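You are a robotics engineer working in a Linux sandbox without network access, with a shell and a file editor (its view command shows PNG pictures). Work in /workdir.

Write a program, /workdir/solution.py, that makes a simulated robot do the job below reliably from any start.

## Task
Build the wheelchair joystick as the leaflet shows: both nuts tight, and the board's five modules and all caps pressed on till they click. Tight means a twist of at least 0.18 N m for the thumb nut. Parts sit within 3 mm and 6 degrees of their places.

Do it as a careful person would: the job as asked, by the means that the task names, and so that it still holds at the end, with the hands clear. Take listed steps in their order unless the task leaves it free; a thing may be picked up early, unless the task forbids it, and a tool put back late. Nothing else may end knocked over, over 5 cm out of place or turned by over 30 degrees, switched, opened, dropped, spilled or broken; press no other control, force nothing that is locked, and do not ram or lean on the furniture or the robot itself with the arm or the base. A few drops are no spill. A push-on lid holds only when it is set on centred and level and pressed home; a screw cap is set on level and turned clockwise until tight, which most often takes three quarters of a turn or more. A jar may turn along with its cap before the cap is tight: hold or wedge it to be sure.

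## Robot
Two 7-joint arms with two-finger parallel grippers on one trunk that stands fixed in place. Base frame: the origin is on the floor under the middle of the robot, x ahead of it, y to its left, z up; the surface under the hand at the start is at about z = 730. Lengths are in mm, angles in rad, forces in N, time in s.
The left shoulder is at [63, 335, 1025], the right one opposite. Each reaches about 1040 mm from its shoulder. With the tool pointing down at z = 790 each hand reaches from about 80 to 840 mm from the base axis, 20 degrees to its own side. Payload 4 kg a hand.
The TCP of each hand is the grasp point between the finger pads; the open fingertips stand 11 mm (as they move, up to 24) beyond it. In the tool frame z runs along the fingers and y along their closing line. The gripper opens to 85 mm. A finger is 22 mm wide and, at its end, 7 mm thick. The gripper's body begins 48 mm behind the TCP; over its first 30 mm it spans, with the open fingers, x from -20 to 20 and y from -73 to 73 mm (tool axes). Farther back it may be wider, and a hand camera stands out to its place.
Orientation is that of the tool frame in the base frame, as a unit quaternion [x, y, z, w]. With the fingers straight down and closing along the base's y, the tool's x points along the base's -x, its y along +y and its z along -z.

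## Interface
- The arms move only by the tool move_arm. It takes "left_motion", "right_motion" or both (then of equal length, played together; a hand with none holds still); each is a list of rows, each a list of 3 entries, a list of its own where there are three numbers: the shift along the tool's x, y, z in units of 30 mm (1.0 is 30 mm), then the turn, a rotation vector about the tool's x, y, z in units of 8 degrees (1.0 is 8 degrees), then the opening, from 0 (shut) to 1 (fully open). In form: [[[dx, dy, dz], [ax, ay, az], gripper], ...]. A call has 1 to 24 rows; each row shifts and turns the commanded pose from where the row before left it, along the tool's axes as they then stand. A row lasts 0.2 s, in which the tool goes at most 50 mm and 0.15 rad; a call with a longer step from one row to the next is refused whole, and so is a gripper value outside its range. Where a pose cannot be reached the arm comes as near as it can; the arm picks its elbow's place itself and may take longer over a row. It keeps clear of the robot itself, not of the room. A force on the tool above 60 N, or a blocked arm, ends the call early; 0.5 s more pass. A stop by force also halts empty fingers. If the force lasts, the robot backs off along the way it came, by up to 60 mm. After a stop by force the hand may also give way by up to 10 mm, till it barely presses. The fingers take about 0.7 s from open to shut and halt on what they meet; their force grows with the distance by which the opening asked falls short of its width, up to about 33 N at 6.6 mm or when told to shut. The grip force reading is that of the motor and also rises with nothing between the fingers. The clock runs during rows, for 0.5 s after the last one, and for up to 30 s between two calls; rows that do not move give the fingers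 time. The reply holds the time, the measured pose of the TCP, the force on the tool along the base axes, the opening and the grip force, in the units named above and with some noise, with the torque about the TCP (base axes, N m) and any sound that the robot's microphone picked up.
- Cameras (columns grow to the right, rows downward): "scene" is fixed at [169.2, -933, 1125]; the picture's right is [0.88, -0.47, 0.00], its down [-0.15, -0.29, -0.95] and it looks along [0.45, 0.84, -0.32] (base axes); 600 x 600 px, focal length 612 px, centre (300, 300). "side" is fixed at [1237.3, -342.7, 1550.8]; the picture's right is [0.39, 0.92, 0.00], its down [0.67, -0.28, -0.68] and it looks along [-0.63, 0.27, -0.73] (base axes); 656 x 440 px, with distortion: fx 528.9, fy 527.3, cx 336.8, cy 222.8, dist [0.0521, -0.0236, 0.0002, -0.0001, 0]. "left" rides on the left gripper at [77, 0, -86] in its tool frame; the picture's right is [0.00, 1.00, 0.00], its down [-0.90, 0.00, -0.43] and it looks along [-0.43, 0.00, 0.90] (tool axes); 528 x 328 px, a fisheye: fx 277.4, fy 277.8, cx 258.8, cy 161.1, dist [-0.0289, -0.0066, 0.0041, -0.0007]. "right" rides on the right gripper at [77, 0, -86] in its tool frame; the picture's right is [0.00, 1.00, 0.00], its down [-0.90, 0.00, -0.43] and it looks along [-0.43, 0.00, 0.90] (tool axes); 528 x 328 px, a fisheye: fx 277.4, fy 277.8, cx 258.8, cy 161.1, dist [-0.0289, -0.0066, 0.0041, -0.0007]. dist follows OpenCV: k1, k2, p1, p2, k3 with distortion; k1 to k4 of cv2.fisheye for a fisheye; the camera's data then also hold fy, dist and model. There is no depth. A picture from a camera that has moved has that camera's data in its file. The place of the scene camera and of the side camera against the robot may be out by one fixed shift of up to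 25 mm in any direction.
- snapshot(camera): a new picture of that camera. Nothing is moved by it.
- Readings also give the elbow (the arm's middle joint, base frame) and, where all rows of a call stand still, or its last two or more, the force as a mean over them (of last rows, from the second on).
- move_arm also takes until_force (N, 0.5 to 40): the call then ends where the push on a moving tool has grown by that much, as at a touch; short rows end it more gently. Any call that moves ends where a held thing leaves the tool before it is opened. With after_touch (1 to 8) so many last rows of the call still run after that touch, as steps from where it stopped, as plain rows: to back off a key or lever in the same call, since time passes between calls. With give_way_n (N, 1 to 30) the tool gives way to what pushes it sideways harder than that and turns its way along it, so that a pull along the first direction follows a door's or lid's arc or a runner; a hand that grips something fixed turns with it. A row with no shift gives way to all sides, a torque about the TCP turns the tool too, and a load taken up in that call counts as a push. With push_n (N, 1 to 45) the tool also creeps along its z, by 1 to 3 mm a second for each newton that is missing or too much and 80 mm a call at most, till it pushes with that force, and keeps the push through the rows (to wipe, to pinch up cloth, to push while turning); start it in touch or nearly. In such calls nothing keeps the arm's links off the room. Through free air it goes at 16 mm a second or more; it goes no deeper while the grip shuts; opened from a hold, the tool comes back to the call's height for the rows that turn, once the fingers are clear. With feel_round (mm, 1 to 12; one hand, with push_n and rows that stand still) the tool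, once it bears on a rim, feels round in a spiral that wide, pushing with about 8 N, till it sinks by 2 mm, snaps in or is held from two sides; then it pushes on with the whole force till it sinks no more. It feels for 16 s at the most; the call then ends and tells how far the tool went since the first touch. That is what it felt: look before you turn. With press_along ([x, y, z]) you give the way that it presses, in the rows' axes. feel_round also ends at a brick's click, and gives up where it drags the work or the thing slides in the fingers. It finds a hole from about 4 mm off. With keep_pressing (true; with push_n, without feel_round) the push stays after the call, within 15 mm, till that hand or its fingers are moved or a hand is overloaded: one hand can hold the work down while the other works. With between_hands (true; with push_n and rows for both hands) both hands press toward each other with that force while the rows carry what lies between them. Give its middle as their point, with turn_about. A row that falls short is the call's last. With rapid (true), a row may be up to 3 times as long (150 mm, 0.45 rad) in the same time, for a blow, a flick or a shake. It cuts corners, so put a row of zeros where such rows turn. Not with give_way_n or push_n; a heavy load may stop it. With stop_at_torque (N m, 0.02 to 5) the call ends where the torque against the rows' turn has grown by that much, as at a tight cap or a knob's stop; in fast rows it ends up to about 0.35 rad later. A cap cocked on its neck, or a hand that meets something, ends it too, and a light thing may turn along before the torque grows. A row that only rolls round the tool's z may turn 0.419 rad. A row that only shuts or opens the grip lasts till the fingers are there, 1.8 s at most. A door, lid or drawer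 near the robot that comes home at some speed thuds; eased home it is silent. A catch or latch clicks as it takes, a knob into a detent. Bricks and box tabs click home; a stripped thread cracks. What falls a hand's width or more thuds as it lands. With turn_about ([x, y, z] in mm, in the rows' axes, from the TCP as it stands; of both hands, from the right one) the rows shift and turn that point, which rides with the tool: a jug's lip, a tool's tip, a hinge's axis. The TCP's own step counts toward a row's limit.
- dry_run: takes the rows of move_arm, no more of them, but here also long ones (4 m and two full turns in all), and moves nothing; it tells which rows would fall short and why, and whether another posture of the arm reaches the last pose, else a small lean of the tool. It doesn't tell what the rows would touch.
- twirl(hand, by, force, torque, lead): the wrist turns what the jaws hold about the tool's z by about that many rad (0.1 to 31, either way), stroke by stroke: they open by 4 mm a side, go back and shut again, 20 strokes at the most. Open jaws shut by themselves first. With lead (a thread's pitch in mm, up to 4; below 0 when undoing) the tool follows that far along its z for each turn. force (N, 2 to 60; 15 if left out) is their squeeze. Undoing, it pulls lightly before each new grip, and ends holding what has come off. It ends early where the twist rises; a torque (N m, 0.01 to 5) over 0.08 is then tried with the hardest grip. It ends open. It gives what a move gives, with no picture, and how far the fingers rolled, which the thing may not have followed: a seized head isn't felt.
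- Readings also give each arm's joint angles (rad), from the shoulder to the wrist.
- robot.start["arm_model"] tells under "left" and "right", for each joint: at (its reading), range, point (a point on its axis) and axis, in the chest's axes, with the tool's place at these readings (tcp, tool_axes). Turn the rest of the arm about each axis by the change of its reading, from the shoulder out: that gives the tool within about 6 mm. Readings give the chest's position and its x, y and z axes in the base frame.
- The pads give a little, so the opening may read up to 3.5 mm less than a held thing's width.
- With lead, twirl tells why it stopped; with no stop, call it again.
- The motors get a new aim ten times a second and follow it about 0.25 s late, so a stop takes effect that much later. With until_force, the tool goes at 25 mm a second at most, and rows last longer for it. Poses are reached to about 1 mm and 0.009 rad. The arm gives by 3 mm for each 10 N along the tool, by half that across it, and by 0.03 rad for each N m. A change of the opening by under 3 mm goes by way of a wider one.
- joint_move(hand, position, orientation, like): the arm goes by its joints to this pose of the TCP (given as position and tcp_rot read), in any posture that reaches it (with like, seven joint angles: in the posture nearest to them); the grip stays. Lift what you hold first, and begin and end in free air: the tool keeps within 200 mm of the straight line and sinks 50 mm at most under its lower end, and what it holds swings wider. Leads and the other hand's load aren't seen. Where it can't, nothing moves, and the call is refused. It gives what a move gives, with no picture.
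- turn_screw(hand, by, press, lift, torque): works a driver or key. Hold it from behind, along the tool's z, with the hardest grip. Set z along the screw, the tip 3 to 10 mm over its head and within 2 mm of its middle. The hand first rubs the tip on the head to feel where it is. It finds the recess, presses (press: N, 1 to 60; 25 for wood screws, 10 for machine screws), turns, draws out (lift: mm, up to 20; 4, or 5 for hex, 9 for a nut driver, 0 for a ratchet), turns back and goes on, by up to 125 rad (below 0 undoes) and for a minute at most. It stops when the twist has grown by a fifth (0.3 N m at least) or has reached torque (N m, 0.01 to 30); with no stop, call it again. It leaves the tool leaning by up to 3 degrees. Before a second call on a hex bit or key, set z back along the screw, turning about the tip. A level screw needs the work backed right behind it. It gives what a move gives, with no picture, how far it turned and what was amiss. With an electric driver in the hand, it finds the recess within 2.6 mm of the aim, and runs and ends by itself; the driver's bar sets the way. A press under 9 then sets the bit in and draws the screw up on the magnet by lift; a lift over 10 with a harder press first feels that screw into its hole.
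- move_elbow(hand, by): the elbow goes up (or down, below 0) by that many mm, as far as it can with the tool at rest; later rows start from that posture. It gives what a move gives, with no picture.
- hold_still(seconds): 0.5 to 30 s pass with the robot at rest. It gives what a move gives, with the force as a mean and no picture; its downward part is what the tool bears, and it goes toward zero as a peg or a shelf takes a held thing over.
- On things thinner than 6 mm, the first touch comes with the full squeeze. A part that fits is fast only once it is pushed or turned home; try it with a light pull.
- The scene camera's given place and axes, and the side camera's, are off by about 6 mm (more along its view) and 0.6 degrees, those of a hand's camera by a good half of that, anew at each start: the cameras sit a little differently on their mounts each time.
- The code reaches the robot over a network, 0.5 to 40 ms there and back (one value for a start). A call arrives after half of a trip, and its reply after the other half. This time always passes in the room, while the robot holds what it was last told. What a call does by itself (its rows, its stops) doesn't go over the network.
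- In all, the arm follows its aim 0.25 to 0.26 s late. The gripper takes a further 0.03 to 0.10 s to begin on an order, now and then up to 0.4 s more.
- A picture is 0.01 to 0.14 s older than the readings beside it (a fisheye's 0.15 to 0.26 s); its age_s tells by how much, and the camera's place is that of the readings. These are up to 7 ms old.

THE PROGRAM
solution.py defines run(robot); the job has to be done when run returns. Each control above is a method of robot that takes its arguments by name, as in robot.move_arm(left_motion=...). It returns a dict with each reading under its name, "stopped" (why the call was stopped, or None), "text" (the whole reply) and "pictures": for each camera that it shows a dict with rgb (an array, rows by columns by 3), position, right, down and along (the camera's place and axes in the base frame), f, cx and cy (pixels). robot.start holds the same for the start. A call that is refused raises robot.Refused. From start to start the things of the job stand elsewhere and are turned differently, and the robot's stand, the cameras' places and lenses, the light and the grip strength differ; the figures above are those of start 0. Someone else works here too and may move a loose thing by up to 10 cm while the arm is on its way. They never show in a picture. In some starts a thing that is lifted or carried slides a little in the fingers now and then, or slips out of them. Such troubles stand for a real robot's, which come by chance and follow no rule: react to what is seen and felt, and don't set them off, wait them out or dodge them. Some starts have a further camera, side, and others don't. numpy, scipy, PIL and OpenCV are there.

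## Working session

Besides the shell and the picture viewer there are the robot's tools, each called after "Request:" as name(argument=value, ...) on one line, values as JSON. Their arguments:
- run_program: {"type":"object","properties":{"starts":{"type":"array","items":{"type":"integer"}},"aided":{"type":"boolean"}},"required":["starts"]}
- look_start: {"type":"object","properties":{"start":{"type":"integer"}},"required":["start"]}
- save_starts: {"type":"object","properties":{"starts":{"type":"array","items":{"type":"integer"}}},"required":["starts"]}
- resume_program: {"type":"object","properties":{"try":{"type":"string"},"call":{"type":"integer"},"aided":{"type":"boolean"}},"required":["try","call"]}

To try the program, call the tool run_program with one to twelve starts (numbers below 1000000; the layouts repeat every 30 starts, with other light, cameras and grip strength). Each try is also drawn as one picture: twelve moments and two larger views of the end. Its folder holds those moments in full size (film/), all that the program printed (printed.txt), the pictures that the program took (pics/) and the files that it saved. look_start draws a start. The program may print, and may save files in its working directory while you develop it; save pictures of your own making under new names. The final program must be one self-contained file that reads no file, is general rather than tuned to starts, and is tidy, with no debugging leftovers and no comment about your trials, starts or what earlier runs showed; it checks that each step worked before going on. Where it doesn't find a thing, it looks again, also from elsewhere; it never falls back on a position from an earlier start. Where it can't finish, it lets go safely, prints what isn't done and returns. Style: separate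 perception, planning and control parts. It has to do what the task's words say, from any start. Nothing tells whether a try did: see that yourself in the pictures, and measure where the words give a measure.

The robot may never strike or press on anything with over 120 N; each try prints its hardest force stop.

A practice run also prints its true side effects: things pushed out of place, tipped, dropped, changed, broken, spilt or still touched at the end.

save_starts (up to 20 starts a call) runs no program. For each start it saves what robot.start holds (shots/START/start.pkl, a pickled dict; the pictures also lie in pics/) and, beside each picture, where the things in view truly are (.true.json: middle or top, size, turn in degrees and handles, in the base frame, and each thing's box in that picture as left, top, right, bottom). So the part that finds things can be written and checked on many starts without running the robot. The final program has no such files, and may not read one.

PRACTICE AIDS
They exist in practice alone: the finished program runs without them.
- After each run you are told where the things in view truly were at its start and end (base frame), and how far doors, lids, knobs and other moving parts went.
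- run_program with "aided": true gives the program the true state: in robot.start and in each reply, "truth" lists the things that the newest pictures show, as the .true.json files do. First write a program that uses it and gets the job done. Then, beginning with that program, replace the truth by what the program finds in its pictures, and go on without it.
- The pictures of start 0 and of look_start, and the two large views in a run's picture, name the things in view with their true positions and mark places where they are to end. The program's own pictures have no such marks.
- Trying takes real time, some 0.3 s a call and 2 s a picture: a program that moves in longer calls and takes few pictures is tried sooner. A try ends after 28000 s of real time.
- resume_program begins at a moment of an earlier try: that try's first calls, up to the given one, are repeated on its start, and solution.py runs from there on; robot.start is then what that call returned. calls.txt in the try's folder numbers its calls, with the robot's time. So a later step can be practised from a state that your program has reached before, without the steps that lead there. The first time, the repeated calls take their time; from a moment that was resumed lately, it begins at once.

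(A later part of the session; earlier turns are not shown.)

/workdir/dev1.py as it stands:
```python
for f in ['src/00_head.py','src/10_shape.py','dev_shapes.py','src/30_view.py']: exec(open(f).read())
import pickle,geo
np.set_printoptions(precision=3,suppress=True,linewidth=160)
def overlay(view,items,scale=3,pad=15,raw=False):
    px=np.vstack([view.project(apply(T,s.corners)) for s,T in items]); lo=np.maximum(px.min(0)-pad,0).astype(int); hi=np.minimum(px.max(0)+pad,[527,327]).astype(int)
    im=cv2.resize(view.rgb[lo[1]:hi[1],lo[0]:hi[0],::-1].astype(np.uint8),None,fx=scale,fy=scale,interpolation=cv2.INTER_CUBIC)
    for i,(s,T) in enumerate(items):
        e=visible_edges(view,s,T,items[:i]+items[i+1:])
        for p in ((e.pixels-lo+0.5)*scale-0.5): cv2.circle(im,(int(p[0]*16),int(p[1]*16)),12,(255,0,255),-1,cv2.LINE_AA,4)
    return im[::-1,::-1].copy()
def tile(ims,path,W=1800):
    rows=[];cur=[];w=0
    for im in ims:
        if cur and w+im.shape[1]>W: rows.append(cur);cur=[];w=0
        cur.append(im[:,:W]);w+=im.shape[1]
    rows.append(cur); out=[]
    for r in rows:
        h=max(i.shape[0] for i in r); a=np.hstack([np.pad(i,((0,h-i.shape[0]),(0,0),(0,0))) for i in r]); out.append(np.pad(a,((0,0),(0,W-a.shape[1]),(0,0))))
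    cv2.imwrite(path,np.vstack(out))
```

```bash
cd /workdir; cat src/34_measure.py src/60_control.py
```

```text
# ======================================================================================
# Perception: fine measuring by edges, and calibration of the hand cameras
# ======================================================================================

@dataclass
class Edges:
    """Visible edge points of a shape in one view, and where the picture has them."""
    view: View
    points: np.ndarray
    normals: np.ndarray
    contrast: np.ndarray
    pixels: np.ndarray
    weights: np.ndarray = None

    def errors(self, camera_from_shape):
        return ((self.view.pixels(apply(camera_from_shape, self.points)) - self.pixels) * self.normals).sum(1)


def visible_edges(view, shape, T, others=()):
    """The edges of shape at T that view should show, with the change of colour across each."""
    eye = view.eye
    points, tangents = shape.edges(apply(inverse(T), eye))
    world = apply(T, points)
    pixels = view.project(world)
    along = view.project(world + 0.1 * tangents @ T[:3, :3].T) - pixels
    distance = np.linalg.norm(world - eye, axis=1)
    seen = view.shows(pixels) & (np.linalg.norm(along, axis=1) * distance > 0.03 * view.focal[0])
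    points, pixels, distance = points[seen], pixels[seen], distance[seen]
    normals = unit(along[seen]) @ np.array([[0.0, 1.0], [-1.0, 0.0]])
    rays = view.rays((pixels + np.array([-0.15, 0.15, -1.2, 1.2])[:, None, None] * normals).reshape(-1, 2))
    depth, colour, owner = render([(shape, T), *others], eye, rays)
    depth, colour, owner = depth.reshape(4, -1), colour.reshape(4, len(points), 3), owner.reshape(4, -1)
    own = (np.abs(depth[:2] - distance) < 1.5) & (owner[:2] == 0)
    keep = own.any(0) & (depth[:2].min(0) > distance - 1.5)
    keep &= (np.abs(depth[0] - depth[1]) > 3) | (np.linalg.norm(colour[1] - colour[0], axis=1) > 4)
    contrast = (colour[1] - colour[0] + colour[3] - colour[2]) / 2
    return Edges(view, points[keep], normals[keep], contrast[keep], pixels[keep])


def snap_edges(edges, reach):
    """Moves each edge point to the best matching edge of the picture within reach pixels."""
    steps = np.arange(-reach - 1, reach + 1.01, 0.5)
    normals = edges.normals[:, None, None]
    sideways = normals[..., ::-1] * [1, -1] * np.array([-1.0, 0.0, 1.0])[:, None]
    taps = edges.pixels[:, None, None] + normals * steps[:, None, None] + sideways
    profile = edges.view.sample(edges.view.rgb, taps).mean(2)
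    gradient = profile[:, 2:] - profile[:, :-2]
    trust = np.clip((np.linalg.norm(edges.contrast, axis=1, keepdims=True) - 25) / 50, 0, 0.85)
    signed = (gradient * unit(edges.contrast)[:, None]).sum(-1)
    unsigned = np.linalg.norm(gradient, axis=-1) * np.where(signed < 0, 1 - trust, 1)
    strength = trust * np.maximum(signed, 0) + (1 - trust) * unsigned
    left, mid, right, offsets = strength[:, :-2], strength[:, 1:-1], strength[:, 2:], steps[2:-2]
    merit = np.where((mid > left) & (mid >= right), np.sqrt(mid) * np.exp(-0.5 * (offsets / reach) ** 2), 0)
    best = np.arange(len(merit)), merit.argmax(1)
    curvature = np.minimum(left[best] - 2 * mid[best] + right[best], -1e-6)
    offset = offsets[best[1]] + 0.25 * np.clip((left[best] - right[best]) / curvature, -1, 1)
    weights = np.where(merit[best] > 0, np.clip((mid[best] - 2.5) / 18, 0, 1), 0)
    return replace(edges, pixels=edges.pixels + offset[:, None] * edges.normals, weights=weights)


def robust_solve(errors, weights, spread, scale, start):
    """Parameters near start that make errors(parameters) small; spread is how far each may be from zero."""
    x, here = start.copy(), errors(start)
    steps = np.minimum(spread, 1.0) * 1e-3
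    slope = np.column_stack([(errors(x + d) - here) / h for d, h in zip(np.diag(steps), steps)])
    for _ in range(4):
        trust = weights / (1 + (here / scale) ** 2) ** 2
        normal = slope.T @ (slope * trust[:, None]) + np.diag(1 / spread ** 2)
        x -= np.linalg.solve(normal, slope.T @ (trust * here) + x / spread ** 2)
        here = errors(x)
    return x, here


ON_TABLE = (5, 5, 0, 0, 0, 0.2)


def fit(view, shape, T, others=(), spread=ON_TABLE, pivot=None, reaches=(3, 2, 1.5)):
    """Fits shape to the edges of view by shifts and turns in the frame pivot, within spread.

    Returns the pose and the share of the shape's strong edges that the picture has there.
    """
    pivot = pose(*T[:3, 3]) if pivot is None else pivot
    spread, local, x, share = np.maximum(spread, 1e-5), inverse(pivot) @ T, np.zeros(6), 0.0
    camera = inverse(view.pose) @ pivot
    for reach in reaches:
        edges = visible_edges(view, shape, T, others)
        if len(edges.points) < 12:
            return T, 0.0
        edges = snap_edges(edges, reach)
        x, errors = robust_solve(lambda x: edges.errors(camera @ rigid(x[:3], x[3:]) @ local), edges.weights,
                                 spread, reach / 2.5, x)
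        T = pivot @ rigid(x[:3], x[3:]) @ local
        expected = np.minimum(np.linalg.norm(edges.contrast, axis=1), 80) + 1
        share = np.average((np.abs(errors) < 1) & (edges.weights > 0.2), weights=expected)
    return T, share


def calibrate(views, things):
    """Adjusts the camera's mount, and the poses of things, till the views of that camera agree."""
    mount, nominal = views[0].mount, Mount().pose
    sightings = []
    for view, thing in itertools.product(views, things):
        if np.linalg.norm(view.eye - thing.pose[:3, 3]) < 420:
            others = [(other.shape, other.pose) for other in things if other is not thing]
            score, T = match(view, thing.shape, [thing.pose], 15, others)
            if score > 0.75:
                sightings.append((view, thing, T, others))
    seen = [thing for thing in things if sum(thing is sighting[1] for sighting in sightings) > 1]
    sightings = [sighting for sighting in sightings if sighting[1] in seen]
    spread = np.array([6, 6, 6, 0.02, 0.02, 0.02] + [10, 10, 0.2] * len(seen))
    x, first = np.zeros(len(spread)), [thing.pose for thing in seen]

    def unpack(x):
        return nominal @ rigid(x[:3], x[3:6]), {
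            thing: T @ pose(dx, dy, 0, yaw) for thing, T, (dx, dy, yaw) in zip(seen, first, x[6:].reshape(-1, 3))}

    def errors(x):
        mounted, poses = unpack(x)
        return np.concatenate([edges.errors(inverse(edges.view.tool @ mounted) @ poses[thing])
                               for thing, edges in found])

    for reach, scale in ((3, 8), (4, 2), (3, 1.2), (2, 0.8), (1.5, 0.6)):
        found = [(thing, visible_edges(view, thing.shape, T if scale > 5 else thing.pose, others))
                 for view, thing, T, others in sightings]
        found = [(thing, snap_edges(edges, reach)) for thing, edges in found if len(edges.points) > 12]
        weights = np.concatenate([edges.weights for _, edges in found])
        x, residuals = robust_solve(errors, weights, spread, scale, x)
        mount.pose, poses = unpack(x)
        for thing in seen:
            thing.pose = poses[thing]
    return np.median(np.abs(residuals[weights > 0.3]))


def locate(view, scene, thing):
    """Measures a thing near where it is believed to be; None if it is not there."""
    shape, others, step = thing.shape, scene.shapes(thing), yaw_step(thing.shape)
    repeat = thing.repeat(thing.pose)
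    angles = np.arange(-repeat / 2, repeat / 2, step / 2) if shape.radius < 25 else np.array([-step, 0, step])
    score, T = match(view, shape, turned_about_middle(shape, thing.pose, angles if repeat else [0]), 14, others)
    if score < SEEN - 0.1:
        return None
    return fit(view, shape, T, others + view.carried, ON_TABLE if repeat else (5, 5, 0, 0, 0, 0))[0]


def review(view, scene):
    """Checks the things that view should show well, and looks in it for those that are gone."""
    gone = []
    for thing in (*scene.loose(), scene.rest):
        if thing.pose is None or np.linalg.norm(thing.pose[:3, 3] - view.eye) > 340:
            continue
        points, others = apply(thing.pose, thing.shape.points[::7]), scene.shapes(thing)
        hidden = render(others + view.carried, view.eye, unit(points - view.eye))[2] >= 0
        if np.mean(view.shows(view.project(points)) & ~hidden) > 0.75:
            if match(view, thing.shape, [thing.pose], 8, others)[0] < 0.55:
                gone.append(thing)
    for thing in gone:
        thing.lose()
    for thing in gone:
        search(Map([view], thing.last_place, (130 + thing.shape.radius,) * 2), scene, [thing])
    return gone


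def measure_hold(view, part, hold):
    """The pose of a held part in the tool frame; it may have slid or turned between the pads."""
    pads = view.tool @ pose(z=finger_tip(view.opening) - 8)
    T, share = fit(view, part.shape, view.tool @ hold, (), (2, 0.1, 2, 0.002, 0.06, 0.003), pads, (6, 4, 2, 1.5))
    return inverse(view.tool) @ T, share


def measure_seat(view, scene, part):
    """The pose of the seat of a part, and the direction in which it goes off that seat."""
    base = scene.base.pose
    if part.carrier is None:
        return base @ part.seat, UP
    carrier = scene.part(part.carrier)
    loose = carrier.name == "stick unit"
    T, _ = fit(view, carrier.shape, base @ carrier.seat, scene.assembly(carrier) + view.carried,
               (0.4, 0.4, 0, 0.03, 0.03, 0) if loose else (0.7, 0.7, 0, 0, 0, 0.01), reaches=(4, 2, 1.5))
    return T @ inverse(carrier.seat) @ part.seat, T[:3, 2]
# ======================================================================================
# Control: the arms
# ======================================================================================

class Setback(Exception):
    """A step did not work out; it can be tried again."""


@dataclass
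class Load:
    part: Part
    hold: np.ndarray                # the part in the tool frame
    width: float


class Arm:
    """One arm with its gripper and camera. Moves start from the measured pose, so errors do not add up."""

    def __init__(self, robot, hand, readings):
        self.robot, self.hand, self.readings = robot, hand, readings
        self.mount, self.opening, self.load, self.sounds = Mount(), 85.0, None, []

    def reading(self, name):
        return np.array(self.readings[f"{self.hand}_{name}"], float)

    @property
    def pose(self):
        return rigid(self.reading("position"), Rotation.from_quat(self.reading("tcp_rot")).as_rotvec())

    @property
    def width(self):
        return float(self.reading("gripper_width"))

    @property
    def roll(self):
        return math.pi - SIDES[self.hand] * self.reading("joint angles")[6]

    @property
    def carried(self):
        return [(self.load.part.shape, self.load.hold)] if self.load else []

    @property
    def bodies(self):
        return hand_bodies(min(85, max(self.width, self.opening)), self.carried)

    def row(self, shift=(0, 0, 0), turn=(0, 0, 0)):
        return [[float(v) / 30 for v in shift], [math.degrees(v) / 8 for v in turn], min(1.0, self.opening / 85)]

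    def rows(self, poses, step):
        rows, here = [], self.pose
        for T in poses:
            start, way = here, inverse(here) @ T
            count = math.ceil(max(1, np.linalg.norm(way[:3, 3]) / step, np.linalg.norm(turn_of(way)) / 0.145))
            for share in np.arange(1, count + 1) / count:
                there = start @ rigid(way[:3, 3] * share, turn_of(way) * share)
                way_on, here = inverse(here) @ there, there
                rows.append(self.row(way_on[:3, 3], turn_of(way_on)))
        return rows

    def play(self, rows, **options):
        """Plays rows and tells why they were stopped, if they were."""
        for first in range(0, len(rows), 24):
            reply = self.robot.move_arm(**{f"{self.hand}_motion": rows[first:first + 24]}, **options)
            self.readings.update(reply)
            self.sounds += [sound for line in reply["text"].splitlines() if line.startswith("heard:")
                            for sound in ("snap", "pop", "crack") if sound in line]
            if self.load and (self.width < self.load.width - 5 or "left the tool" in (reply["stopped"] or "")):
                part, self.load = self.load.part, None
                part.last_place = self.pose[:3, 3]
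                raise Setback(f"the {part.name} slipped out of the fingers")
            if reply["stopped"]:
                return reply["stopped"]
        return None

    def move(self, poses, step=48, rest=0):
        """Goes through the poses in free air and rests for so many rows."""
        if self.play(self.rows(poses, step) + [self.row()] * rest):
            raise Setback(f"the {self.hand} arm was stopped on its way")

    def settle(self, T, within=0.45):
        """Comes to rest at T as exactly as the arm allows."""
        for _ in range(4):
            error = inverse(T) @ self.pose
            if np.linalg.norm(error[:2, 3]) < within and abs(error[2, 3]) < 2 and np.linalg.norm(turn_of(error)) < 0.005:
                return
            self.move([T], 20, rest=2)
        if np.linalg.norm(self.pose[:3, 3] - T[:3, 3]) > 3:
            raise Setback(f"the {self.hand} arm fell short")

    def advance(self, T, step, force):
        """Goes towards T till the push on the tool has grown by force; tells whether it did."""
        return bool(self.play(self.rows([T], step), until_force=force))

    def feel_in(self):
        """Lets a held part that bears on a rim find its way in."""
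        self.play([self.row()] * 2, push_n=8, feel_round=5)

    def set_opening(self, opening, rest=1):
        self.opening = opening
        self.play([self.row()] * rest)

    def let_go(self, opening):
        self.load = None
        self.set_opening(opening, 2)

    def turn(self, angle, opening, rest=0, **options):
        """Sets the opening, then rolls about the tool's axis; tells whether that was stopped."""
        wait, self.opening = opening != self.opening, opening
        count = math.ceil(abs(angle) / 0.41)
        rows = [self.row()] * wait + [self.row(turn=(0, 0, angle / count))] * count + [self.row()] * rest
        return bool(self.play(rows, **options))

    def twist(self):
        """The torque against a clockwise turn, as the mean of some readings."""
        torques = []
        for _ in range(3):
            torques.append(self.reading("wrist_torque")[2])
            self.play([self.row()])
        return np.mean(torques + [self.reading("wrist_torque")[2]])

    def look(self):
        picture = self.robot.snapshot(camera=self.hand)["pictures"][self.hand]
        return View(picture, self.reading("position"), min(85.0, self.width), self.mount, self.carried)
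```

```bash
cd /workdir; cat src/50_plan.py
```

```text
# ======================================================================================
# Planning: reach, clearance, grasps, free places and routes
# ======================================================================================

SIDES = {"left": 1, "right": -1}
DOWNWARD = np.diag([-1.0, 1.0, -1.0, 1.0])
LOOK_BACK = 60.0                    # how far behind a grasp the hand stands to look at the part
WORK_PLACE = np.array([480.0, 0.0])  # where both arms reach well
NO_WAY = math.inf


def tool_pose(position, yaw, tilt=(0, 0, 0)):
    """The tool pointing down, at yaw 0 with its camera towards the robot, then tilted."""
    return rigid(position, tilt) @ pose(yaw=yaw) @ DOWNWARD


def tool_angles(T):
    axis = np.array([T[1, 2], -T[0, 2], 0.0])
    tilt = unit(axis) * math.atan2(np.linalg.norm(axis), -T[2, 2])
    return yaw_of(rigid(turn=-tilt) @ T @ DOWNWARD), tilt


def backed(T, distance):
    return T @ pose(z=-distance)


def wrist_of(hand, T):
    """Where the wrist is, seen from the shoulder."""
    return T[:3, 3] - 310 * T[:3, 2] - (63, 335 * SIDES[hand], 1025)


def bearing_of(hand, T):
    return math.atan2(*wrist_of(hand, T)[1::-1])


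def roll_of(hand, T):
    """The turn of the tool against the arm, which must stay between 0 and a full turn."""
    return (tool_angles(T)[0] - bearing_of(hand, T)) % (2 * math.pi)


def strain(hand, T):
    """How awkward a pose of the tool is for an arm: 0 at ease, NO_WAY out of reach."""
    reach, across = np.linalg.norm(wrist_of(hand, T)), -SIDES[hand] * T[1, 3]
    if not 265 < reach < 712 or across > 300:
        return NO_WAY
    roll = abs(wrap(roll_of(hand, T)))
    if roll < 0.25:
        return NO_WAY
    return max(0, reach - 650) / 60 + max(0, 330 - reach) / 40 + max(0, across - 100) / 100 + 4 * max(0, 0.7 - roll)


def hand_bodies(opening, load=()):
    """The shapes that move with the tool, with their poses in its frame."""
    return [(hand_shape(round(opening)), np.eye(4)), (wrist_shape(), np.eye(4)), *load]


def clearance(bodies, T, obstacles, most):
    """How near the bodies come to the obstacles with the tool at T, up to most."""
    for (body, local), (shape, at) in itertools.product(bodies, obstacles):
        most = gap(shape, at, body, T @ local, most)
        if most <= 0:
            break
    return most


def cleared(bodies, T, obstacles, margin, direction=UP):
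    """T, moved along direction till the bodies are clear of the obstacles by margin."""
    while (room := clearance(bodies, T, obstacles, margin)) < margin:
        T = shifted(T, direction * max(3, margin - room))
    return T


def working_cost(hand, T, width, obstacles, back):
    """The cost of working at T and as far as back behind it, and an opening that has room there."""
    cost = max(strain(hand, T), strain(hand, backed(T, back)))
    if cost == NO_WAY:
        return NO_WAY, width
    options = []
    for spare, narrowness in ((14, 0), (9, 0.7), (5, 1.5)):
        room = clearance(hand_bodies(width + spare), T, obstacles, 8)
        options.append((narrowness + 8 / room - 1 if room > 1 else NO_WAY, width + spare))
        if room > 5:
            break
    crowding, opening = min(options)
    return cost + crowding, opening


@dataclass
class Stop:
    """A pose of the tool at which a part is gripped or let go, with the opening of the fingers there."""
    cost: float
    tool: np.ndarray
    opening: float


@dataclass
class Transfer:
    """A way to move a part: to its seat if there is no spot, else to that spot on the table."""
    hand: str
    pick: Stop
    hold: np.ndarray                # the part in the tool frame
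    width: float
    spot: Stop = None


def holds_of(part, T, pitch=0.0):
    """Poses of a part, standing as at T, in the frame of a tool that grips it with that pitch."""
    x, z = part.grip
    z = max(z, TABLE + 0.7 - T[2, 3])
    sine, tip = math.sin(pitch), finger_tip(part.width)
    for flip in (0, math.pi) if part.period else (0,):
        fingertips = pose(x, 0, z + 11 * abs(sine), part.across + flip) @ pose(-11 * sine * math.cos(pitch))
        yield inverse(backed(fingertips @ rigid(turn=(0, pitch, 0)) @ DOWNWARD, tip))


def stops_at(hand, poses, hold, width, obstacles, back):
    """The usable stops for a part at any of the poses, the cheapest first."""
    stops = []
    for T in poses:
        cost, opening = working_cost(hand, T @ inverse(hold), width, obstacles, back)
        stops += [Stop(cost, T @ inverse(hold), opening)] * (cost < NO_WAY)
    return sorted(stops, key=lambda stop: stop.cost)


def seat_stops(scene, hand, part, hold, width):
    """The stops at the seat of a part, from which it can also be lifted clear of the assembly."""
    seat = scene.base.pose @ part.seat
    over_stick = abs(part.seat[0, 3] - STICK_X) < part.shape.high[0]
    back = max(LOOK_BACK, over_stick * (scene.base.shape.high[2] + 16 - part.seat[2, 3]))
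    return stops_at(hand, part.equivalents(seat), hold, width, scene.shapes(part), back)


def cheapest_pair(hand, picks, places):
    """The cost of the best pick and place, counting the turn of the wrist between them, and the pick."""
    rolls = [[roll_of(hand, stop.tool) for stop in stops] for stops in (picks, places)]
    return min(((pick.cost + place.cost + 0.15 * abs(a - b), pick) for pick, a in zip(picks, rolls[0])
                for place, b in zip(places, rolls[1])), key=lambda pair: pair[0], default=(NO_WAY, None))


def plan_transfer(scene, part, active):
    """How to take a part to its seat, or to a spot from where that can be done; None if there is no way."""
    obstacles = scene.shapes(part)
    seats = [(hand, hold, seat_stops(scene, hand, part, hold, part.width))
             for hand in HANDS for hold in holds_of(part, part.pose)]
    seats = [seat for seat in seats if seat[2]]

    def direct(T):
        options = []
        for hand, hold, places in seats:
            picks = stops_at(hand, part.equivalents(T), hold, part.width, obstacles, LOOK_BACK)
            cost, pick = cheapest_pair(hand, picks, places)
            options.append((cost + 0.5 * (hand != active), Transfer(hand, pick, hold, part.width)))
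        return min(options, key=lambda option: option[0], default=(NO_WAY, None))

    cost, transfer = direct(part.pose)
    if cost < NO_WAY or not seats:
        return transfer
    return plan_ferry(scene, part, (scene.base.pose @ part.seat)[:2, 3], lambda T: direct(T)[0] < cost_floor(seats) + 2)


def cost_floor(seats):
    return min(places[0].cost for _, _, places in seats)


def seats_in_reach(T, limit):
    """Whether, with the base at T, each of its ends is within the reach of an arm."""
    return all(any(290 < np.linalg.norm(wrist_of(hand, tool_pose(apply(T, (x, 0, z)), 0))) < limit for hand in HANDS)
               for x, z in ((STUD_X, 140), (-STUD_X, 140), (STICK_X, 170), (0, 160)))


def plan_base_move(scene):
    return plan_ferry(scene, scene.base, WORK_PLACE, lambda T: seats_in_reach(T, 685))


def plan_ferry(scene, part, goal, suits):
    """How to take a part to a free spot near goal that suits; the tool is pitched or rolled if need be."""
    obstacles, transfers = scene.shapes(part), []
    for pitch, roll in itertools.product((0, 0.27, -0.27, 0.52, 0.79), (0, 0.13, -0.13)):
        if transfers and transfers[0].pick.cost < 2 * abs(pitch) + 20 * abs(roll):
            continue
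        for hand, hold in itertools.product(HANDS, holds_of(part, part.pose, pitch)):
            tips = pose(z=finger_tip(part.width))
            rolled = pose(z=abs(roll) * part.width / 2) @ tips @ rigid(turn=(roll, 0, 0)) @ inverse(tips) @ hold
            for pick in stops_at(hand, part.equivalents(part.pose), rolled, part.width, obstacles, LOOK_BACK)[:1]:
                pick.cost += 2 * abs(pitch) + 20 * abs(roll)
                transfers.append(Transfer(hand, pick, hold, part.width))
        transfers.sort(key=lambda transfer: transfer.pick.cost)
    for transfer in transfers[:4]:
        transfer.spot = plan_spot(scene, part, transfer.hand, transfer.hold, transfer.width,
                                  transfer.pick.tool @ transfer.hold, goal, suits)
        if transfer.spot:
            return transfer
    return None


def plan_spot(scene, part, hand, hold, width, start, goal, suits=lambda T: True):
    """A stop at which the hand can set a part down on free table, on its way from start to goal."""
    obstacles, (x, y) = scene.shapes(part), np.mgrid[250:900:20, -600:600:20].reshape(2, -1)
    order = np.argsort(np.hypot(x - start[0, 3], y - start[1, 3]) + 1.3 * np.hypot(x - goal[0], y - goal[1]))
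    yaws = yaw_of(start) + math.pi / 6 * np.array([0, 1, -1, 2, -2, 3, -3, 4, -4, 5, -5, 6])
    for margin, dearest in ((30, 1.5), (14, 5)):
        for i, yaw in itertools.product(order, yaws):
            T = pose(x[i], y[i], TABLE, yaw)
            tool = T @ inverse(hold)
            if any(cv2.pointPolygonTest(scene.area, corner[:2], False) < 0 for corner in apply(T, part.shape.corners[::2])):
                continue
            if strain(hand, tool) < dearest and clearance([(part.shape, hold)], tool, obstacles, margin) >= margin:
                cost, opening = working_cost(hand, tool, width, obstacles, LOOK_BACK)
                if cost < dearest and suits(T):
                    return Stop(cost, tool, opening)
    return None


def plan_vantages(scene, hand, point, distance, bodies):
    """Poses from which the camera of a hand sees the point from about that far, the easiest first."""
    obstacles, options = scene.shapes(), []
    for pitch, yaw in itertools.product((0, 0.35, 0.7), np.arange(0, 6.28, math.pi / 6)):
        T = backed(pose(*point[:2], TABLE, yaw) @ rigid(turn=(0, pitch, 0)) @ DOWNWARD, distance)
        if strain(hand, T) < NO_WAY and clearance(bodies, T, obstacles, 20) >= 20:
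            options.append((strain(hand, T) + 2 * pitch, T))
    return sorted(options, key=lambda option: option[0])


def plan_seat_view(scene, hand, part, tool, bodies):
    """A pose near the seat from which the camera sees it past the held part."""
    half_x, half_y = np.abs(apply(bodies[-1][1], part.shape.corners)).max(0)[:2]
    shifts = [(0, side * (half_y + 50)) for side in (1, -1)]
    options = []
    for penalty, (dx, dy) in zip((1, 1, 0, 2), shifts + [(-half_x - 18, 0), (0, 0)] * int(half_x < 40)):
        T = cleared(bodies, backed(tool, 25) @ pose(dx, dy), scene.shapes(), 16)
        T[2, 3] = max(T[2, 3], TABLE + 3 * half_x ** 0.8)
        options.append((penalty + min(strain(hand, T), 10), T))
    return min(options, key=lambda option: option[0])[1]


def plan_stroke(scene, hand, tool, opening):
    """The longest turn of the tool about the upright through its TCP that has room: its first pose and its size."""
    step, bodies, obstacles = 0.1, hand_bodies(opening), scene.shapes()
    bearing = bearing_of(hand, tool)
    poses = [tool_pose(tool[:3, 3], bearing + roll) for roll in np.arange(5.4, 0.85, -step)]
    runs, count = ndimage.label([clearance(bodies, T, obstacles, 4) >= 4 for T in poses])
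    longest = max((np.flatnonzero(runs == run + 1) for run in range(count)), key=len, default=[0])[:34]
    return poses[longest[0]], step * (len(longest) - 1)


def sweep(hand, start, roll, goal, step):
    """Poses one row apart on the straight way to goal; the tool turns the way that its wrist allows."""
    (yaw0, tilt0), (yaw1, tilt1) = tool_angles(start), tool_angles(goal)
    about = roll_of(hand, goal) - roll + bearing_of(hand, goal) - bearing_of(hand, start)
    turn = about + wrap(yaw1 - yaw0 - about)
    shift = goal[:3, 3] - start[:3, 3]
    count = math.ceil(max(1, np.linalg.norm(shift) / step, (abs(turn) + np.linalg.norm(tilt1 - tilt0)) / 0.14))
    return [tool_pose(start[:3, 3] + share * shift, yaw0 + share * turn, tilt0 + share * (tilt1 - tilt0))
            for share in np.linspace(0, 1, count + 1)]


def plan_route(scene, hand, start, roll, goal, bodies, margin=16):
    """Poses that lead to goal clear of everything; a load is carried as low as that allows."""
    loaded, obstacles, routes = len(bodies) > 2, scene.shapes(), []
    line = sweep(hand, start, roll, goal, 30 if loaded else 42)
    far = math.dist(start[:2, 3], goal[:2, 3]) > 60
    for bow in (0, 90, 180, -70, 270):
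        path, needed = [], []
        for share, T in zip(np.linspace(0, 1, len(line)), line):
            T = shifted(T, (-bow * math.sin(math.pi * share), 0, 0))
            lowest = min(apply(T @ local, body.corners)[:, 2].min() for body, local in bodies)
            lift = TABLE + (25 if loaded else 100 * far) - lowest
            T = cleared(bodies, shifted(T, UP * (lift if loaded and far else max(lift, 0))), obstacles, margin)
            path.append(T)
            needed.append(T[2, 3])
        needed = ndimage.maximum_filter1d(needed, 3)
        heights = np.minimum(np.maximum.accumulate(needed), np.maximum.accumulate(needed[::-1])[::-1])
        path = [shifted(T, UP * (z - T[2, 3])) for T, z in zip(path, heights)]
        reaches = np.array([np.linalg.norm(wrist_of(hand, T)) for T in path])
        excess = max(0, heights.max() - max(start[2, 3], goal[2, 3], TABLE + 170))
        cost = abs(bow) + 3 * excess + 40 * (max(0, reaches.max() - 720) + max(0, 255 - reaches.min()))
        routes.append((cost, path + [goal]))
        if cost < abs(bow) + 60 or not far:
            break
    return min(routes, key=lambda route: route[0])[1]


def spread_out(hand, vantages, count, roll):
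    """So many easy vantages whose rolls lie well apart, in the order that suits a wrist at roll."""
    chosen = []
    for _ in range(min(count, len(vantages))):
        def merit(vantage):
            apart = min((abs(wrap(roll_of(hand, vantage[1]) - roll_of(hand, T))) for T in chosen), default=0)
            return 2 * min(apart, 5 / count) - vantage[0] - 0.1 * abs(roll_of(hand, vantage[1]) - roll)
        chosen.append(max(vantages, key=merit)[1])
    return sorted(chosen, key=lambda T: abs(roll_of(hand, T) - roll))


def plan_calibration(scene, hand, things, bodies):
    """Three vantages round the place, within easy reach, that has the most to show."""
    def interest(point):
        near = sum(math.sqrt(thing.shape.radius) * math.exp(-(math.dist(thing.pose[:2, 3], point) / 110) ** 2)
                   for thing in things)
        return near / (1 + 3 * strain(hand, tool_pose((*point, TABLE + 150), math.pi)))
    point = max(itertools.product(range(380, 640, 30), range(-450, 451, 30)), key=interest)
    return spread_out(hand, plan_vantages(scene, hand, point, 150, bodies), 3, math.pi - SIDES[hand] * 1.5)
```

```bash
cd /workdir; cat src/70_job.py; cat fake.py dev.py data.py
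```

```text
# ======================================================================================
# The job
# ======================================================================================

OVERVIEWS = ((520, -40), (580, 190), (540, 420))    # x, and y towards the hand's own side
OVERVIEW_HEIGHT = 1060.0
ATTEMPTS = 9
TIGHT = 0.18


class Failure(Exception):
    """The job cannot be finished."""


class Job:
    def __init__(self, robot):
        readings = dict(robot.start)
        self.arms = {hand: Arm(robot, hand, readings) for hand in HANDS}
        self.arm, self.scene = self.arms["right"], Scene()

    # ---- getting about

    def travel(self, goal, opening=None, rest=0, margin=16):
        arm = self.arm
        bodies = hand_bodies(max(arm.width, opening)) if opening else arm.bodies
        route = plan_route(self.scene, arm.hand, arm.pose, arm.roll, goal, bodies, margin)
        if opening and opening != arm.opening:
            arm.move(route[:1], 25)
            arm.opening, route = opening, route[1:]
        arm.move(route, 30 if arm.load else 48, rest)

    def park(self):
        side = SIDES[self.arm.hand]
        self.travel(tool_pose((400, 520 * side, 980), 2.2 * side))

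    def use(self, hand):
        if hand != self.arm.hand:
            self.park()
            self.arm = self.arms[hand]

    def withdraw(self, distance=LOOK_BACK):
        """Draws the hand straight back till it is clear of everything, and comes to rest."""
        arm = self.arm
        T = arm.pose
        arm.move([cleared(arm.bodies, backed(T, distance), self.scene.shapes(), 8, -T[:3, 2])], 20, rest=3)

    # ---- finding things

    def overview(self):
        """Pictures of the whole table: each hand takes those of its own side, then makes room."""
        views = {}
        other = next(hand for hand in HANDS if hand != self.arm.hand)
        for hand, places in ((self.arm.hand, OVERVIEWS[2:]), (other, OVERVIEWS), (self.arm.hand, OVERVIEWS[1::-1])):
            self.arm = self.arms[hand]
            for x, y in places:
                self.travel(tool_pose((x, y * SIDES[hand], OVERVIEW_HEIGHT), math.pi / 2 * SIDES[hand]), 85, rest=3)
                views.setdefault(hand, []).append(self.arm.look())
        return views

    def search_table(self, views):
        scene, table = self.scene, Map(sum(views.values(), []), (620, -30), (400, 700))
        if scene.leaflet.pose is None:
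            scene.leaflet.pose = table.leaflet()
        search(table, scene, [part for part in scene.loose() if part.pose is None and not self.holds(part)])

    def holds(self, part):
        return bool(self.arm.load) and self.arm.load.part is part

    def survey(self):
        """Finds everything, and calibrates each camera on a group of parts that it sees from three sides."""
        scene, views = self.scene, self.overview()
        self.search_table(views)
        for hand in sorted(HANDS, key=lambda hand: hand != self.arm.hand):
            self.use(hand)
            things = [part for part in scene.parts if part.pose is not None]
            for T in plan_calibration(scene, hand, things, self.arm.bodies):
                self.travel(T, rest=3)
                views[hand].append(self.arm.look())
            if calibrate(views[hand], things) > 0.6:
                raise Failure(f"the {hand} camera could not be calibrated")
        if any(part.pose is None for part in scene.parts):
            self.search_table(views)
        places = [part.pose[:2, 3] for part in scene.parts if part.pose is not None]
        scene.area = cv2.convexHull(np.float32(places))
        board = scene.part("circuit board").pose
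        if board is not None and board[2, 3] > TABLE + 7:
            scene.rest.pose = shifted(board, UP * (TABLE - board[2, 3]))

    def seek(self, part):
        """Looks for a part round its last place, from two sides, and then all over the table."""
        scene, views = self.scene, []
        if part.last_place is not None:
            hands = [self.arm.hand] if self.arm.load else HANDS
            options = {hand: plan_vantages(scene, hand, part.last_place, 200, self.arm.bodies) for hand in hands}
            hand = min(hands, key=lambda h: options[h][0][0] + (h != self.arm.hand) if options[h] else NO_WAY)
            self.use(hand)
            for T in spread_out(hand, options[hand], 2, self.arm.roll):
                self.travel(T, None if self.arm.load else 85, rest=3)
                views.append(self.arm.look())
                search(Map(views, part.last_place, (150 + part.shape.radius,) * 2), scene, [part])
                if part.pose is not None:
                    return
        if self.arm.load:
            raise Setback(f"the {part.name} is not where it was")
        self.park()
        self.search_table(self.overview())
        if part.pose is None:
            raise Setback(f"the {part.name} was not found")

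    def measure(self, view, part):
        """Measures a part in a view; tells whether it was there."""
        T = locate(view, self.scene, part)
        if T is None:
            part.lose()
        else:
            part.pose = T
        return T is not None

    # ---- handling parts

    def plan(self, part):
        transfer = plan_base_move(self.scene) if part is self.scene.base else plan_transfer(
            self.scene, part, self.arm.hand)
        if transfer is None:
            raise Setback(f"no way was found to move the {part.name}")
        return transfer

    def pick(self, part):
        """Looks at a part from close by, grips it and lifts it; returns the transfer that it is for."""
        scene, transfer = self.scene, self.plan(part)
        self.use(transfer.hand)
        arm, tool, opening = self.arm, transfer.pick.tool, transfer.pick.opening
        self.travel(cleared(hand_bodies(opening), backed(tool, LOOK_BACK), scene.shapes(), 16, -tool[:3, 2]), opening, 3)
        view = arm.look()
        there = self.measure(view, part)
        review(view, scene)
        if not there or scene.base.pose is None:
            raise Setback(f"the {'base' if there else part.name} has been moved")
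        transfer = self.plan(part)
        if transfer.hand != arm.hand:
            raise Setback(f"the {part.name} is better taken with the other hand")
        tool, opening = transfer.pick.tool, transfer.pick.opening
        above = cleared(hand_bodies(opening), backed(tool, 12), scene.shapes(), 8, -tool[:3, 2])
        self.travel(above, opening, 2, margin=7)
        arm.settle(above, 0.8)
        planned = inverse(tool) @ part.pose
        if arm.advance(tool, 5, 4) and np.linalg.norm(arm.pose[:3, 3] - tool[:3, 3]) > 1.5:
            raise Setback(f"the fingers met something beside the {part.name}")
        arm.move([tool], 5, rest=3)
        view = arm.look()
        if not self.measure(view, part):
            raise Setback(f"the {part.name} has been moved")
        error = (inverse(arm.pose) @ part.pose)[:3, 3] - planned[:3, 3]
        if np.linalg.norm(error) > 2.5:
            raise Setback(f"the {part.name} is not in the middle of the fingers")
        arm.set_opening(0, 2)
        if abs(arm.width - transfer.width) > 1.3:
            self.tell_apart(view, part)
            raise Setback(f"the fingers did not shut on the {part.name}")
        arm.load, part.pose = Load(part, shifted(transfer.hold, error * (1, 0, 1)), arm.width), None
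        arm.move([shifted(arm.pose, 22 * UP)], 11)
        return transfer

    def tell_apart(self, view, part):
        """Swaps a part for one that looks like it and has the width that the fingers have found."""
        for other in self.scene.loose():
            if other is not part and not other.period and abs(other.width - self.arm.width) < 0.8:
                if match(view, other.shape, [part.pose], 3)[0] > 0.85:
                    part.pose, other.pose = other.pose, part.pose
                    return

    def set_down(self, spot):
        """Sets the held part down on the table at that stop."""
        arm, scene, part = self.arm, self.scene, self.arm.load.part
        above = cleared(arm.bodies, shifted(spot.tool, 12 * UP), scene.shapes(), 8)
        self.travel(above, rest=2)
        arm.settle(above, 1.5)
        if not arm.advance(shifted(spot.tool, -8 * UP), 2.5, 3):
            raise Setback(f"the {part.name} met no table")
        T = arm.pose @ arm.load.hold
        if T[2, 3] > TABLE + 8:
            raise Setback(f"something lies under the {part.name}")
        arm.let_go(spot.opening)
        part.pose = pose(*T[:2, 3], TABLE, yaw_of(T))
        self.withdraw()

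    def aim(self, part):
        """Measures the held part and its seat; returns the stop there and the way off the seat."""
        arm, scene, load = self.arm, self.scene, self.arm.load
        for _ in range(3):
            if scene.base.pose is None:
                self.seek(scene.base)
            stops = seat_stops(scene, arm.hand, part, load.hold, load.width)
            if not stops:
                raise Setback(f"the seat of the {part.name} cannot be reached")
            stop = min(stops, key=lambda stop: stop.cost + 0.15 * abs(roll_of(arm.hand, stop.tool) - arm.roll))
            in_base = inverse(scene.base.pose @ part.seat) @ stop.tool @ load.hold
            self.travel(plan_seat_view(scene, arm.hand, part, stop.tool, arm.bodies), rest=3)
            view = arm.look()
            if self.measure(view, scene.base):
                hold, share = measure_hold(view, part, load.hold)
                seat, way_off = measure_seat(view, scene, part)
                stop.tool = pose(*seat[:3, 3], yaw_of(seat)) @ in_base @ inverse(load.hold)
                return replace(stop, tool=shifted(stop.tool, UP * part.thread)), way_off
        raise Setback("the base is not where it was")

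    def seat(self, part):
        """Lowers the held part onto its seat; returns the stop there."""
        arm = self.arm
        for _ in range(3):
            stop, way_off = self.aim(part)
            above = cleared(arm.bodies, shifted(stop.tool, 8 * way_off), self.scene.shapes(), 7, way_off)
            self.travel(above, rest=2, margin=6)
            arm.settle(above)
            arm.sounds.clear()
            touched = (arm.advance(shifted(stop.tool, 4 * way_off), 2.5, 2.5)
                       or arm.advance(shifted(stop.tool, -4 * UP), 1.2, 2))
            if touched and arm.pose[2, 3] > stop.tool[2, 3] + 2.2:
                arm.feel_in()
            if touched and arm.pose[2, 3] < stop.tool[2, 3] + 2.2 and (not part.clicks or self.press()):
                return stop
            if self.clicked():
                return stop
            self.withdraw(10)
        raise Setback(f"the {part.name} did not go onto its seat")

    def clicked(self):
        return self.arm.sounds[-1:] == ["snap"]

    def press(self):
        """Presses the held part on, harder and harder, till it clicks."""
        for force in (11, 16, 22):
            if not self.clicked():
                self.arm.advance(shifted(self.arm.pose, -UP * (3 + force / 3)), 0.8, force)
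        return self.clicked()

    def screw_down(self, part, tool):
        """Turns a nut that stands on its thread down, stroke by stroke, till it is tight."""
        arm, wide, gentle = self.arm, part.width + 8, part.width - 2.5
        arm.let_go(wide)
        tool = shifted(tool, -UP * (part.thread - 2))
        first, stroke = plan_stroke(self.scene, arm.hand, tool, wide)
        if stroke < 0.6:
            raise Failure(f"there is no room to turn the {part.name}")
        turned = 0.0
        while turned < 60:
            arm.turn(roll_of(arm.hand, arm.pose) - roll_of(arm.hand, first) or 0.01, wide)
            if not turned:
                arm.move([first], 5, rest=2)
                arm.settle(first, 0.7)
            stopped = arm.turn(stroke, gentle, stop_at_torque=0.1)
            turned += max(0.3, roll_of(arm.hand, first) - roll_of(arm.hand, arm.pose))
            if stopped and self.tighten(first, stroke, wide):
                arm.set_opening(wide, 2)
                return
        raise Failure(f"the {part.name} did not get tight")

    def tighten(self, first, stroke, wide):
        """Turns a nut on with the hardest grip; tells whether it took well over the twist that is asked."""
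        arm, best = self.arm, 0.0
        arm.turn(roll_of(arm.hand, arm.pose) - roll_of(arm.hand, first) or 0.01, wide)
        arm.move([first], 5, rest=2)
        for step in range(int(min(stroke, 1.2) / 0.06)):
            arm.turn(0.06, 0, rest=2)
            if arm.reading("wrist_torque")[2] > TIGHT + 0.03:
                best = max(best, arm.twist())
            if best > TIGHT + 0.08:
                break
        return best > TIGHT + 0.03

    def fit(self, part):
        stop = self.seat(part)
        if part.thread:
            self.screw_down(part, stop.tool)
        else:
            self.arm.let_go(stop.opening)
        self.scene.attach(part)
        self.withdraw()
        self.arm.look()

    def recover(self):
        """Draws back after a setback and sets down what the hand still holds."""
        arm = self.arm
        if arm.load:
            self.withdraw(15)
            part, hold, width = arm.load.part, arm.load.hold, arm.load.width
            spot = plan_spot(self.scene, part, arm.hand, hold, width, arm.pose @ hold, arm.pose[:2, 3])
            if spot is None:
                raise Failure(f"there is no room to set the {part.name} down")
            self.set_down(spot)
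        else:
            arm.set_opening(max(arm.opening, arm.width + 8))
            self.withdraw(30)

    def install(self, part):
        """Brings a part to its seat, by way of a spot on the table if need be, and tries again after setbacks."""
        scene, troubled = self.scene, False
        for _ in range(ATTEMPTS):
            try:
                if troubled:
                    self.recover()
                troubled = False
                for needed in (scene.base, part):
                    if needed.pose is None:
                        self.seek(needed)
                transfer = self.pick(part if seats_in_reach(scene.base.pose, 705) else scene.base)
                if transfer.spot is None:
                    return self.fit(part)
                self.set_down(transfer.spot)
            except Setback as setback:
                print(f"Setback: {setback}.")
                troubled = True
        raise Failure(f"the {part.name} could not be fitted")

    def build(self):
        self.survey()
        for part in self.scene.parts[1:]:
            self.install(part)
            print(f"Fitted the {part.name}.")
        self.park()


def run(robot):
    job = Job(robot)
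    try:
        job.build()
    except (Failure, Setback, robot.Refused) as failure:
        print(f"Stopped: {failure}.")
"""Kinematic stand-in for the robot (development only)."""
exec(open('data.py').read())
CAM=geo.start(0)['pictures']['left']
class Refused(Exception): pass
class Fake:
    Refused=Refused
    def __init__(s,layout,poses,seed=0,events=None):
        s.rng=np.random.default_rng(seed); st=geo.start(layout); s.t=0; s.snaps=0; s.events=events or {}
        s.T={h:rigid(st[h+'_position'],Rotation.from_quat(st[h+'_tcp_rot']).as_rotvec()) for h in HANDS}
        s.roll={h:math.pi-SIDES[h]*st[h+'_joint angles'][6] for h in HANDS}
        s.roll={h:s.roll[h]+wrap(roll_of(h,s.T[h])-s.roll[h]) for h in HANDS}
        s.w={h:85. for h in HANDS}; s.held={h:None for h in HANDS}; s.torque=0
        s.sc=Scene(); s.all=s.sc.parts+[s.sc.rest,s.sc.leaflet]
        for p in s.all: p.pose=poses[p.name].copy(); p.on=False; p.angle=0; p.snapped=False
        s.M={h:Mount() for h in HANDS}
        for h in HANDS: s.M[h].pose=s.M[h].pose@rigid(s.rng.normal(0,[1.5,1.5,3]),s.rng.normal(0,0.004,3))
        s.start=s.reply(); s.hits={}; s.carried=0; s.lifts=0
    def reply(s,stopped=None,heard=()):
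        r={'stopped':stopped,'text':'\n'.join('heard: '+x for x in heard),'t':s.t,'pictures':{}}
        for h in HANDS:
            r.update({h+'_position':s.T[h][:3,3].round(1).tolist(),h+'_tcp_rot':Rotation.from_matrix(s.T[h][:3,:3]).as_quat().round(3).tolist(),h+'_gripper_width':s.w[h],
                h+'_joint angles':[0]*6+[SIDES[h]*(math.pi-s.roll[h])],h+'_wrist_torque':[0,0,s.torque],h+'_wrist_force':[0,0,0]})
        return r
    def seat_of(s,p):
        for q in s.sc.parts[1:]:
            if q is p or (q.thread and p.thread):
                S=s.sc.base.pose@q.seat
                if math.dist(S[:2,3],p.pose[:2,3])<3: return S
    def support(s,p):
        S=s.seat_of(p)
        if S is not None: return S[2,3]+p.thread*(1-min(1,p.angle/38.7))
        if p.name=='circuit board' and math.dist(p.pose[:2,3],s.sc.rest.pose[:2,3])<10: return TABLE+14
        return TABLE
    def put(s,p,T):
        if p is s.sc.base:
            for q in s.sc.parts:
                if q.on: q.pose=T@inverse(p.pose)@q.pose
        p.pose=T
    def move_arm(s,left_motion=None,right_motion=None,until_force=None,stop_at_torque=None,**kw):
        h='left' if left_motion else 'right'; rows=left_motion or right_motion; assert 1<=len(rows)<=24; heard=[]; s.t+=0.5
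        for d,a,g in rows:
            d=np.array(d)*30; a=np.radians(np.array(a)*8); assert 0<=g<=1 and np.linalg.norm(d)<=50 and np.linalg.norm(a)<=(0.419 if not a[:2].any() and not d.any() else 0.15),(d,a)
            s.t+=max(0.2,np.linalg.norm(d)/25 if until_force else 0); T0=s.T[h]; T=T0@rigid(d,a)
            if s.held[h] and g*85>s.w[h]+1:
                p=s.held[h][0]; s.held[h]=None; s.torque=0; z=s.support(p)
                if p.pose[2,3]-z>2: print('   FAKE dropped',p.name,p.pose[2,3]-z)
                s.put(p,pose(*p.pose[:2,3],z,yaw_of(p.pose))); p.on=s.seat_of(p) is not None
            if not s.held[h]:
                s.w[h]=g*85
                for p in s.sc.parts:
                    H=inverse(T0)@p.pose; c=apply(H,[p.grip[0],0,p.grip[1]])
                    if g*85<p.width and abs(c[0])<14 and abs(c[1])<8 and 5<c[2]<42 and (not p.on or p.thread):
                        H[1,3]=0; s.held[h]=(p,H); s.w[h]=p.width; p.on=False; s.lifts+=1; s.carried=0; break
            w=np.linalg.norm(wrist_of(h,T))
            if w>725 or w<250: s.hits['reach %s'%h]=round(w)
            s.roll[h]+=wrap(roll_of(h,T)-s.roll[h])
            if not -0.1<s.roll[h]<6.38: s.hits['roll %s'%h]=round(s.roll[h],2)
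            s.T[h]=T; bodies=hand_bodies(s.w[h]); p=None
            if s.held[h]:
                p,H=s.held[h]; s.put(p,T@H); s.carried+=np.linalg.norm(d)
                ev=s.events.get(s.lifts)
                if ev and s.carried>ev[1]:
                    del s.events[s.lifts]
                    if ev[0]=='slip':
                        s.held[h]=None; s.w[h]=0; s.put(p,pose(*p.pose[:2,3],TABLE,yaw_of(p.pose))@(ev[2] if len(ev)>2 else np.eye(4))); print('   FAKE slip',p.name); return s.reply('the held thing left the tool')
                    if ev[0]=='slide': s.held[h]=(p,ev[2]@H); print('   FAKE slide',p.name)
                    if ev[0]=='base': s.put(s.sc.base,s.sc.base.pose@ev[2]); print('   FAKE base moved')
                if p.thread and s.seat_of(p) is not None and not d.any():
                    p.angle+=a[2]; s.held[h]=(p,inverse(T)@shifted(p.pose,UP*(s.support(p)-p.pose[2,3]))); s.torque=0.3*(p.angle>38.7)
                    if s.torque and stop_at_torque: return s.reply('torque')
                under=s.support(p)-min(p.pose[2,3],p.pose[2,3] if p.pose[2,2]>0.95 else apply(p.pose,p.shape.points)[:,2].min())
                if under>0 and d.any() and T[2,3]<T0[2,3]:
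                    s.T[h]=shifted(T,UP*under); s.put(p,s.T[h]@H)
                    if not until_force: s.hits['ram '+p.name]=under
                    elif until_force>10 and p.clicks: heard=['snap']; p.snapped=True
                    if until_force: return s.reply('force',heard)
                if s.seat_of(p) is None and p.pose[2,3]>s.support(p)+3: bodies=bodies+[(p.shape,H)]
            for q in s.all:
                if q is not p and not(p is s.sc.base and q.on) and not (q.thread and q.on and s.w[h]<26) and clearance(bodies,s.T[h],[(q.shape,q.pose)],0.3)<0.3: s.hits['hit %s %s'%(q.name,p.name if p else '')]=round(s.t)
            o='left' if h=='right' else 'right'
            if np.linalg.norm((s.T[h]-s.T[o])[:2,3])<170: s.hits['arms']=round(s.t)
        return s.reply(None,heard)
    def snapshot(s,camera):
        h=camera; s.snaps+=1; C=s.T[h]@Mount().pose
        pic=dict(CAM,right=C[:3,0],down=C[:3,1],along=C[:3,2],position=C[:3,3]); v=View(pic,s.T[h][:3,3],s.w[h],s.M[h])
        sc=[(hand_shape(round(s.w[h])),s.T[h])]+[(p.shape,p.pose) for p in s.all if p is not s.sc.leaflet]+[(SHEET,s.sc.leaflet.pose)]
        im=blur(draw(v,sc)[0],0.8)*1.02+s.rng.normal(0,2,(328,528,3)); pic['rgb']=np.clip(im,0,255).astype(np.uint8)
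        return {'pictures':{h:pic}}
SHEET=Shape().box((0,3),span(420),(0,297),(150,150,160)).finish()
def layout_poses(n):
    return pickle.load(open('tmp/layouts.pkl','rb'))[n]
def report(f):
    bad=[]
    for p in f.sc.parts[1:]:
        S=f.seat_of(p)
        if S is None or abs(p.pose[2,3]-S[2,3])>1 or (p.clicks and not p.snapped) or (p.period and abs(wrap(yaw_of(p.pose)-yaw_of(S),p.period))>0.05): bad.append(p.name)
    return 't %.0f snaps %d lifts %d bad %s hits %s'%(f.t,f.snaps,f.lifts,bad,f.hits)
if __name__=='__main__':
    for n in map(int,sys.argv[1:]):
        t=time.time(); f=Fake(n,layout_poses(n),n); run(f); print('LAYOUT',n,'cpu %.0f'%(time.time()-t),report(f),flush=True)
import glob as _g
for f in sorted(_g.glob('/workdir/src/*.py')): exec(compile(open(f).read(),f,'exec'))
import pickle,geo,time,sys
np.set_printoptions(precision=3,suppress=True,linewidth=160)
_s=open('/workdir/dev1.py').read(); exec(_s[_s.index('def overlay'):])
NAMES={'joystick base':'base','joystick cover':'cover','plug-in fuse':'fuse','stick gaiter':'gaiter','goalpost handle':'handle'}
def tpose(t): return pose(*t['centre'][:2],t['foot_top_z'][0],np.radians(t['yaw']))
def allpx(v): 
    U,V=np.meshgrid(np.arange(528.),np.arange(328.)); return np.stack([U,V],-1)
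def draw(v,scene):
    px=allpx(v); d,c,o=render(scene,v.eye,v.rays(px.reshape(-1,2))); return c.reshape(328,528,3),o.reshape(328,528)
exec(open('dev.py').read())
def load(run,mounts=None):
    pics=pickle.load(open(run+'/pics.pkl','rb')); M=mounts or {h:Mount() for h in HANDS}; V=[]
    for p in pics:
        v=View(p,p['tcp'],p['width'],M[p['hand']]); v.name=p['name']; v.hand=p['hand']; v.truth=p.get('truth',[]); V.append(v)
    return V
def alltruth(V):
    th={}
    for v in V:
        for t in v.truth: th[(t['name'],tuple(t['centre']))]=t
    return [th[k] for k in sorted(th)]
```

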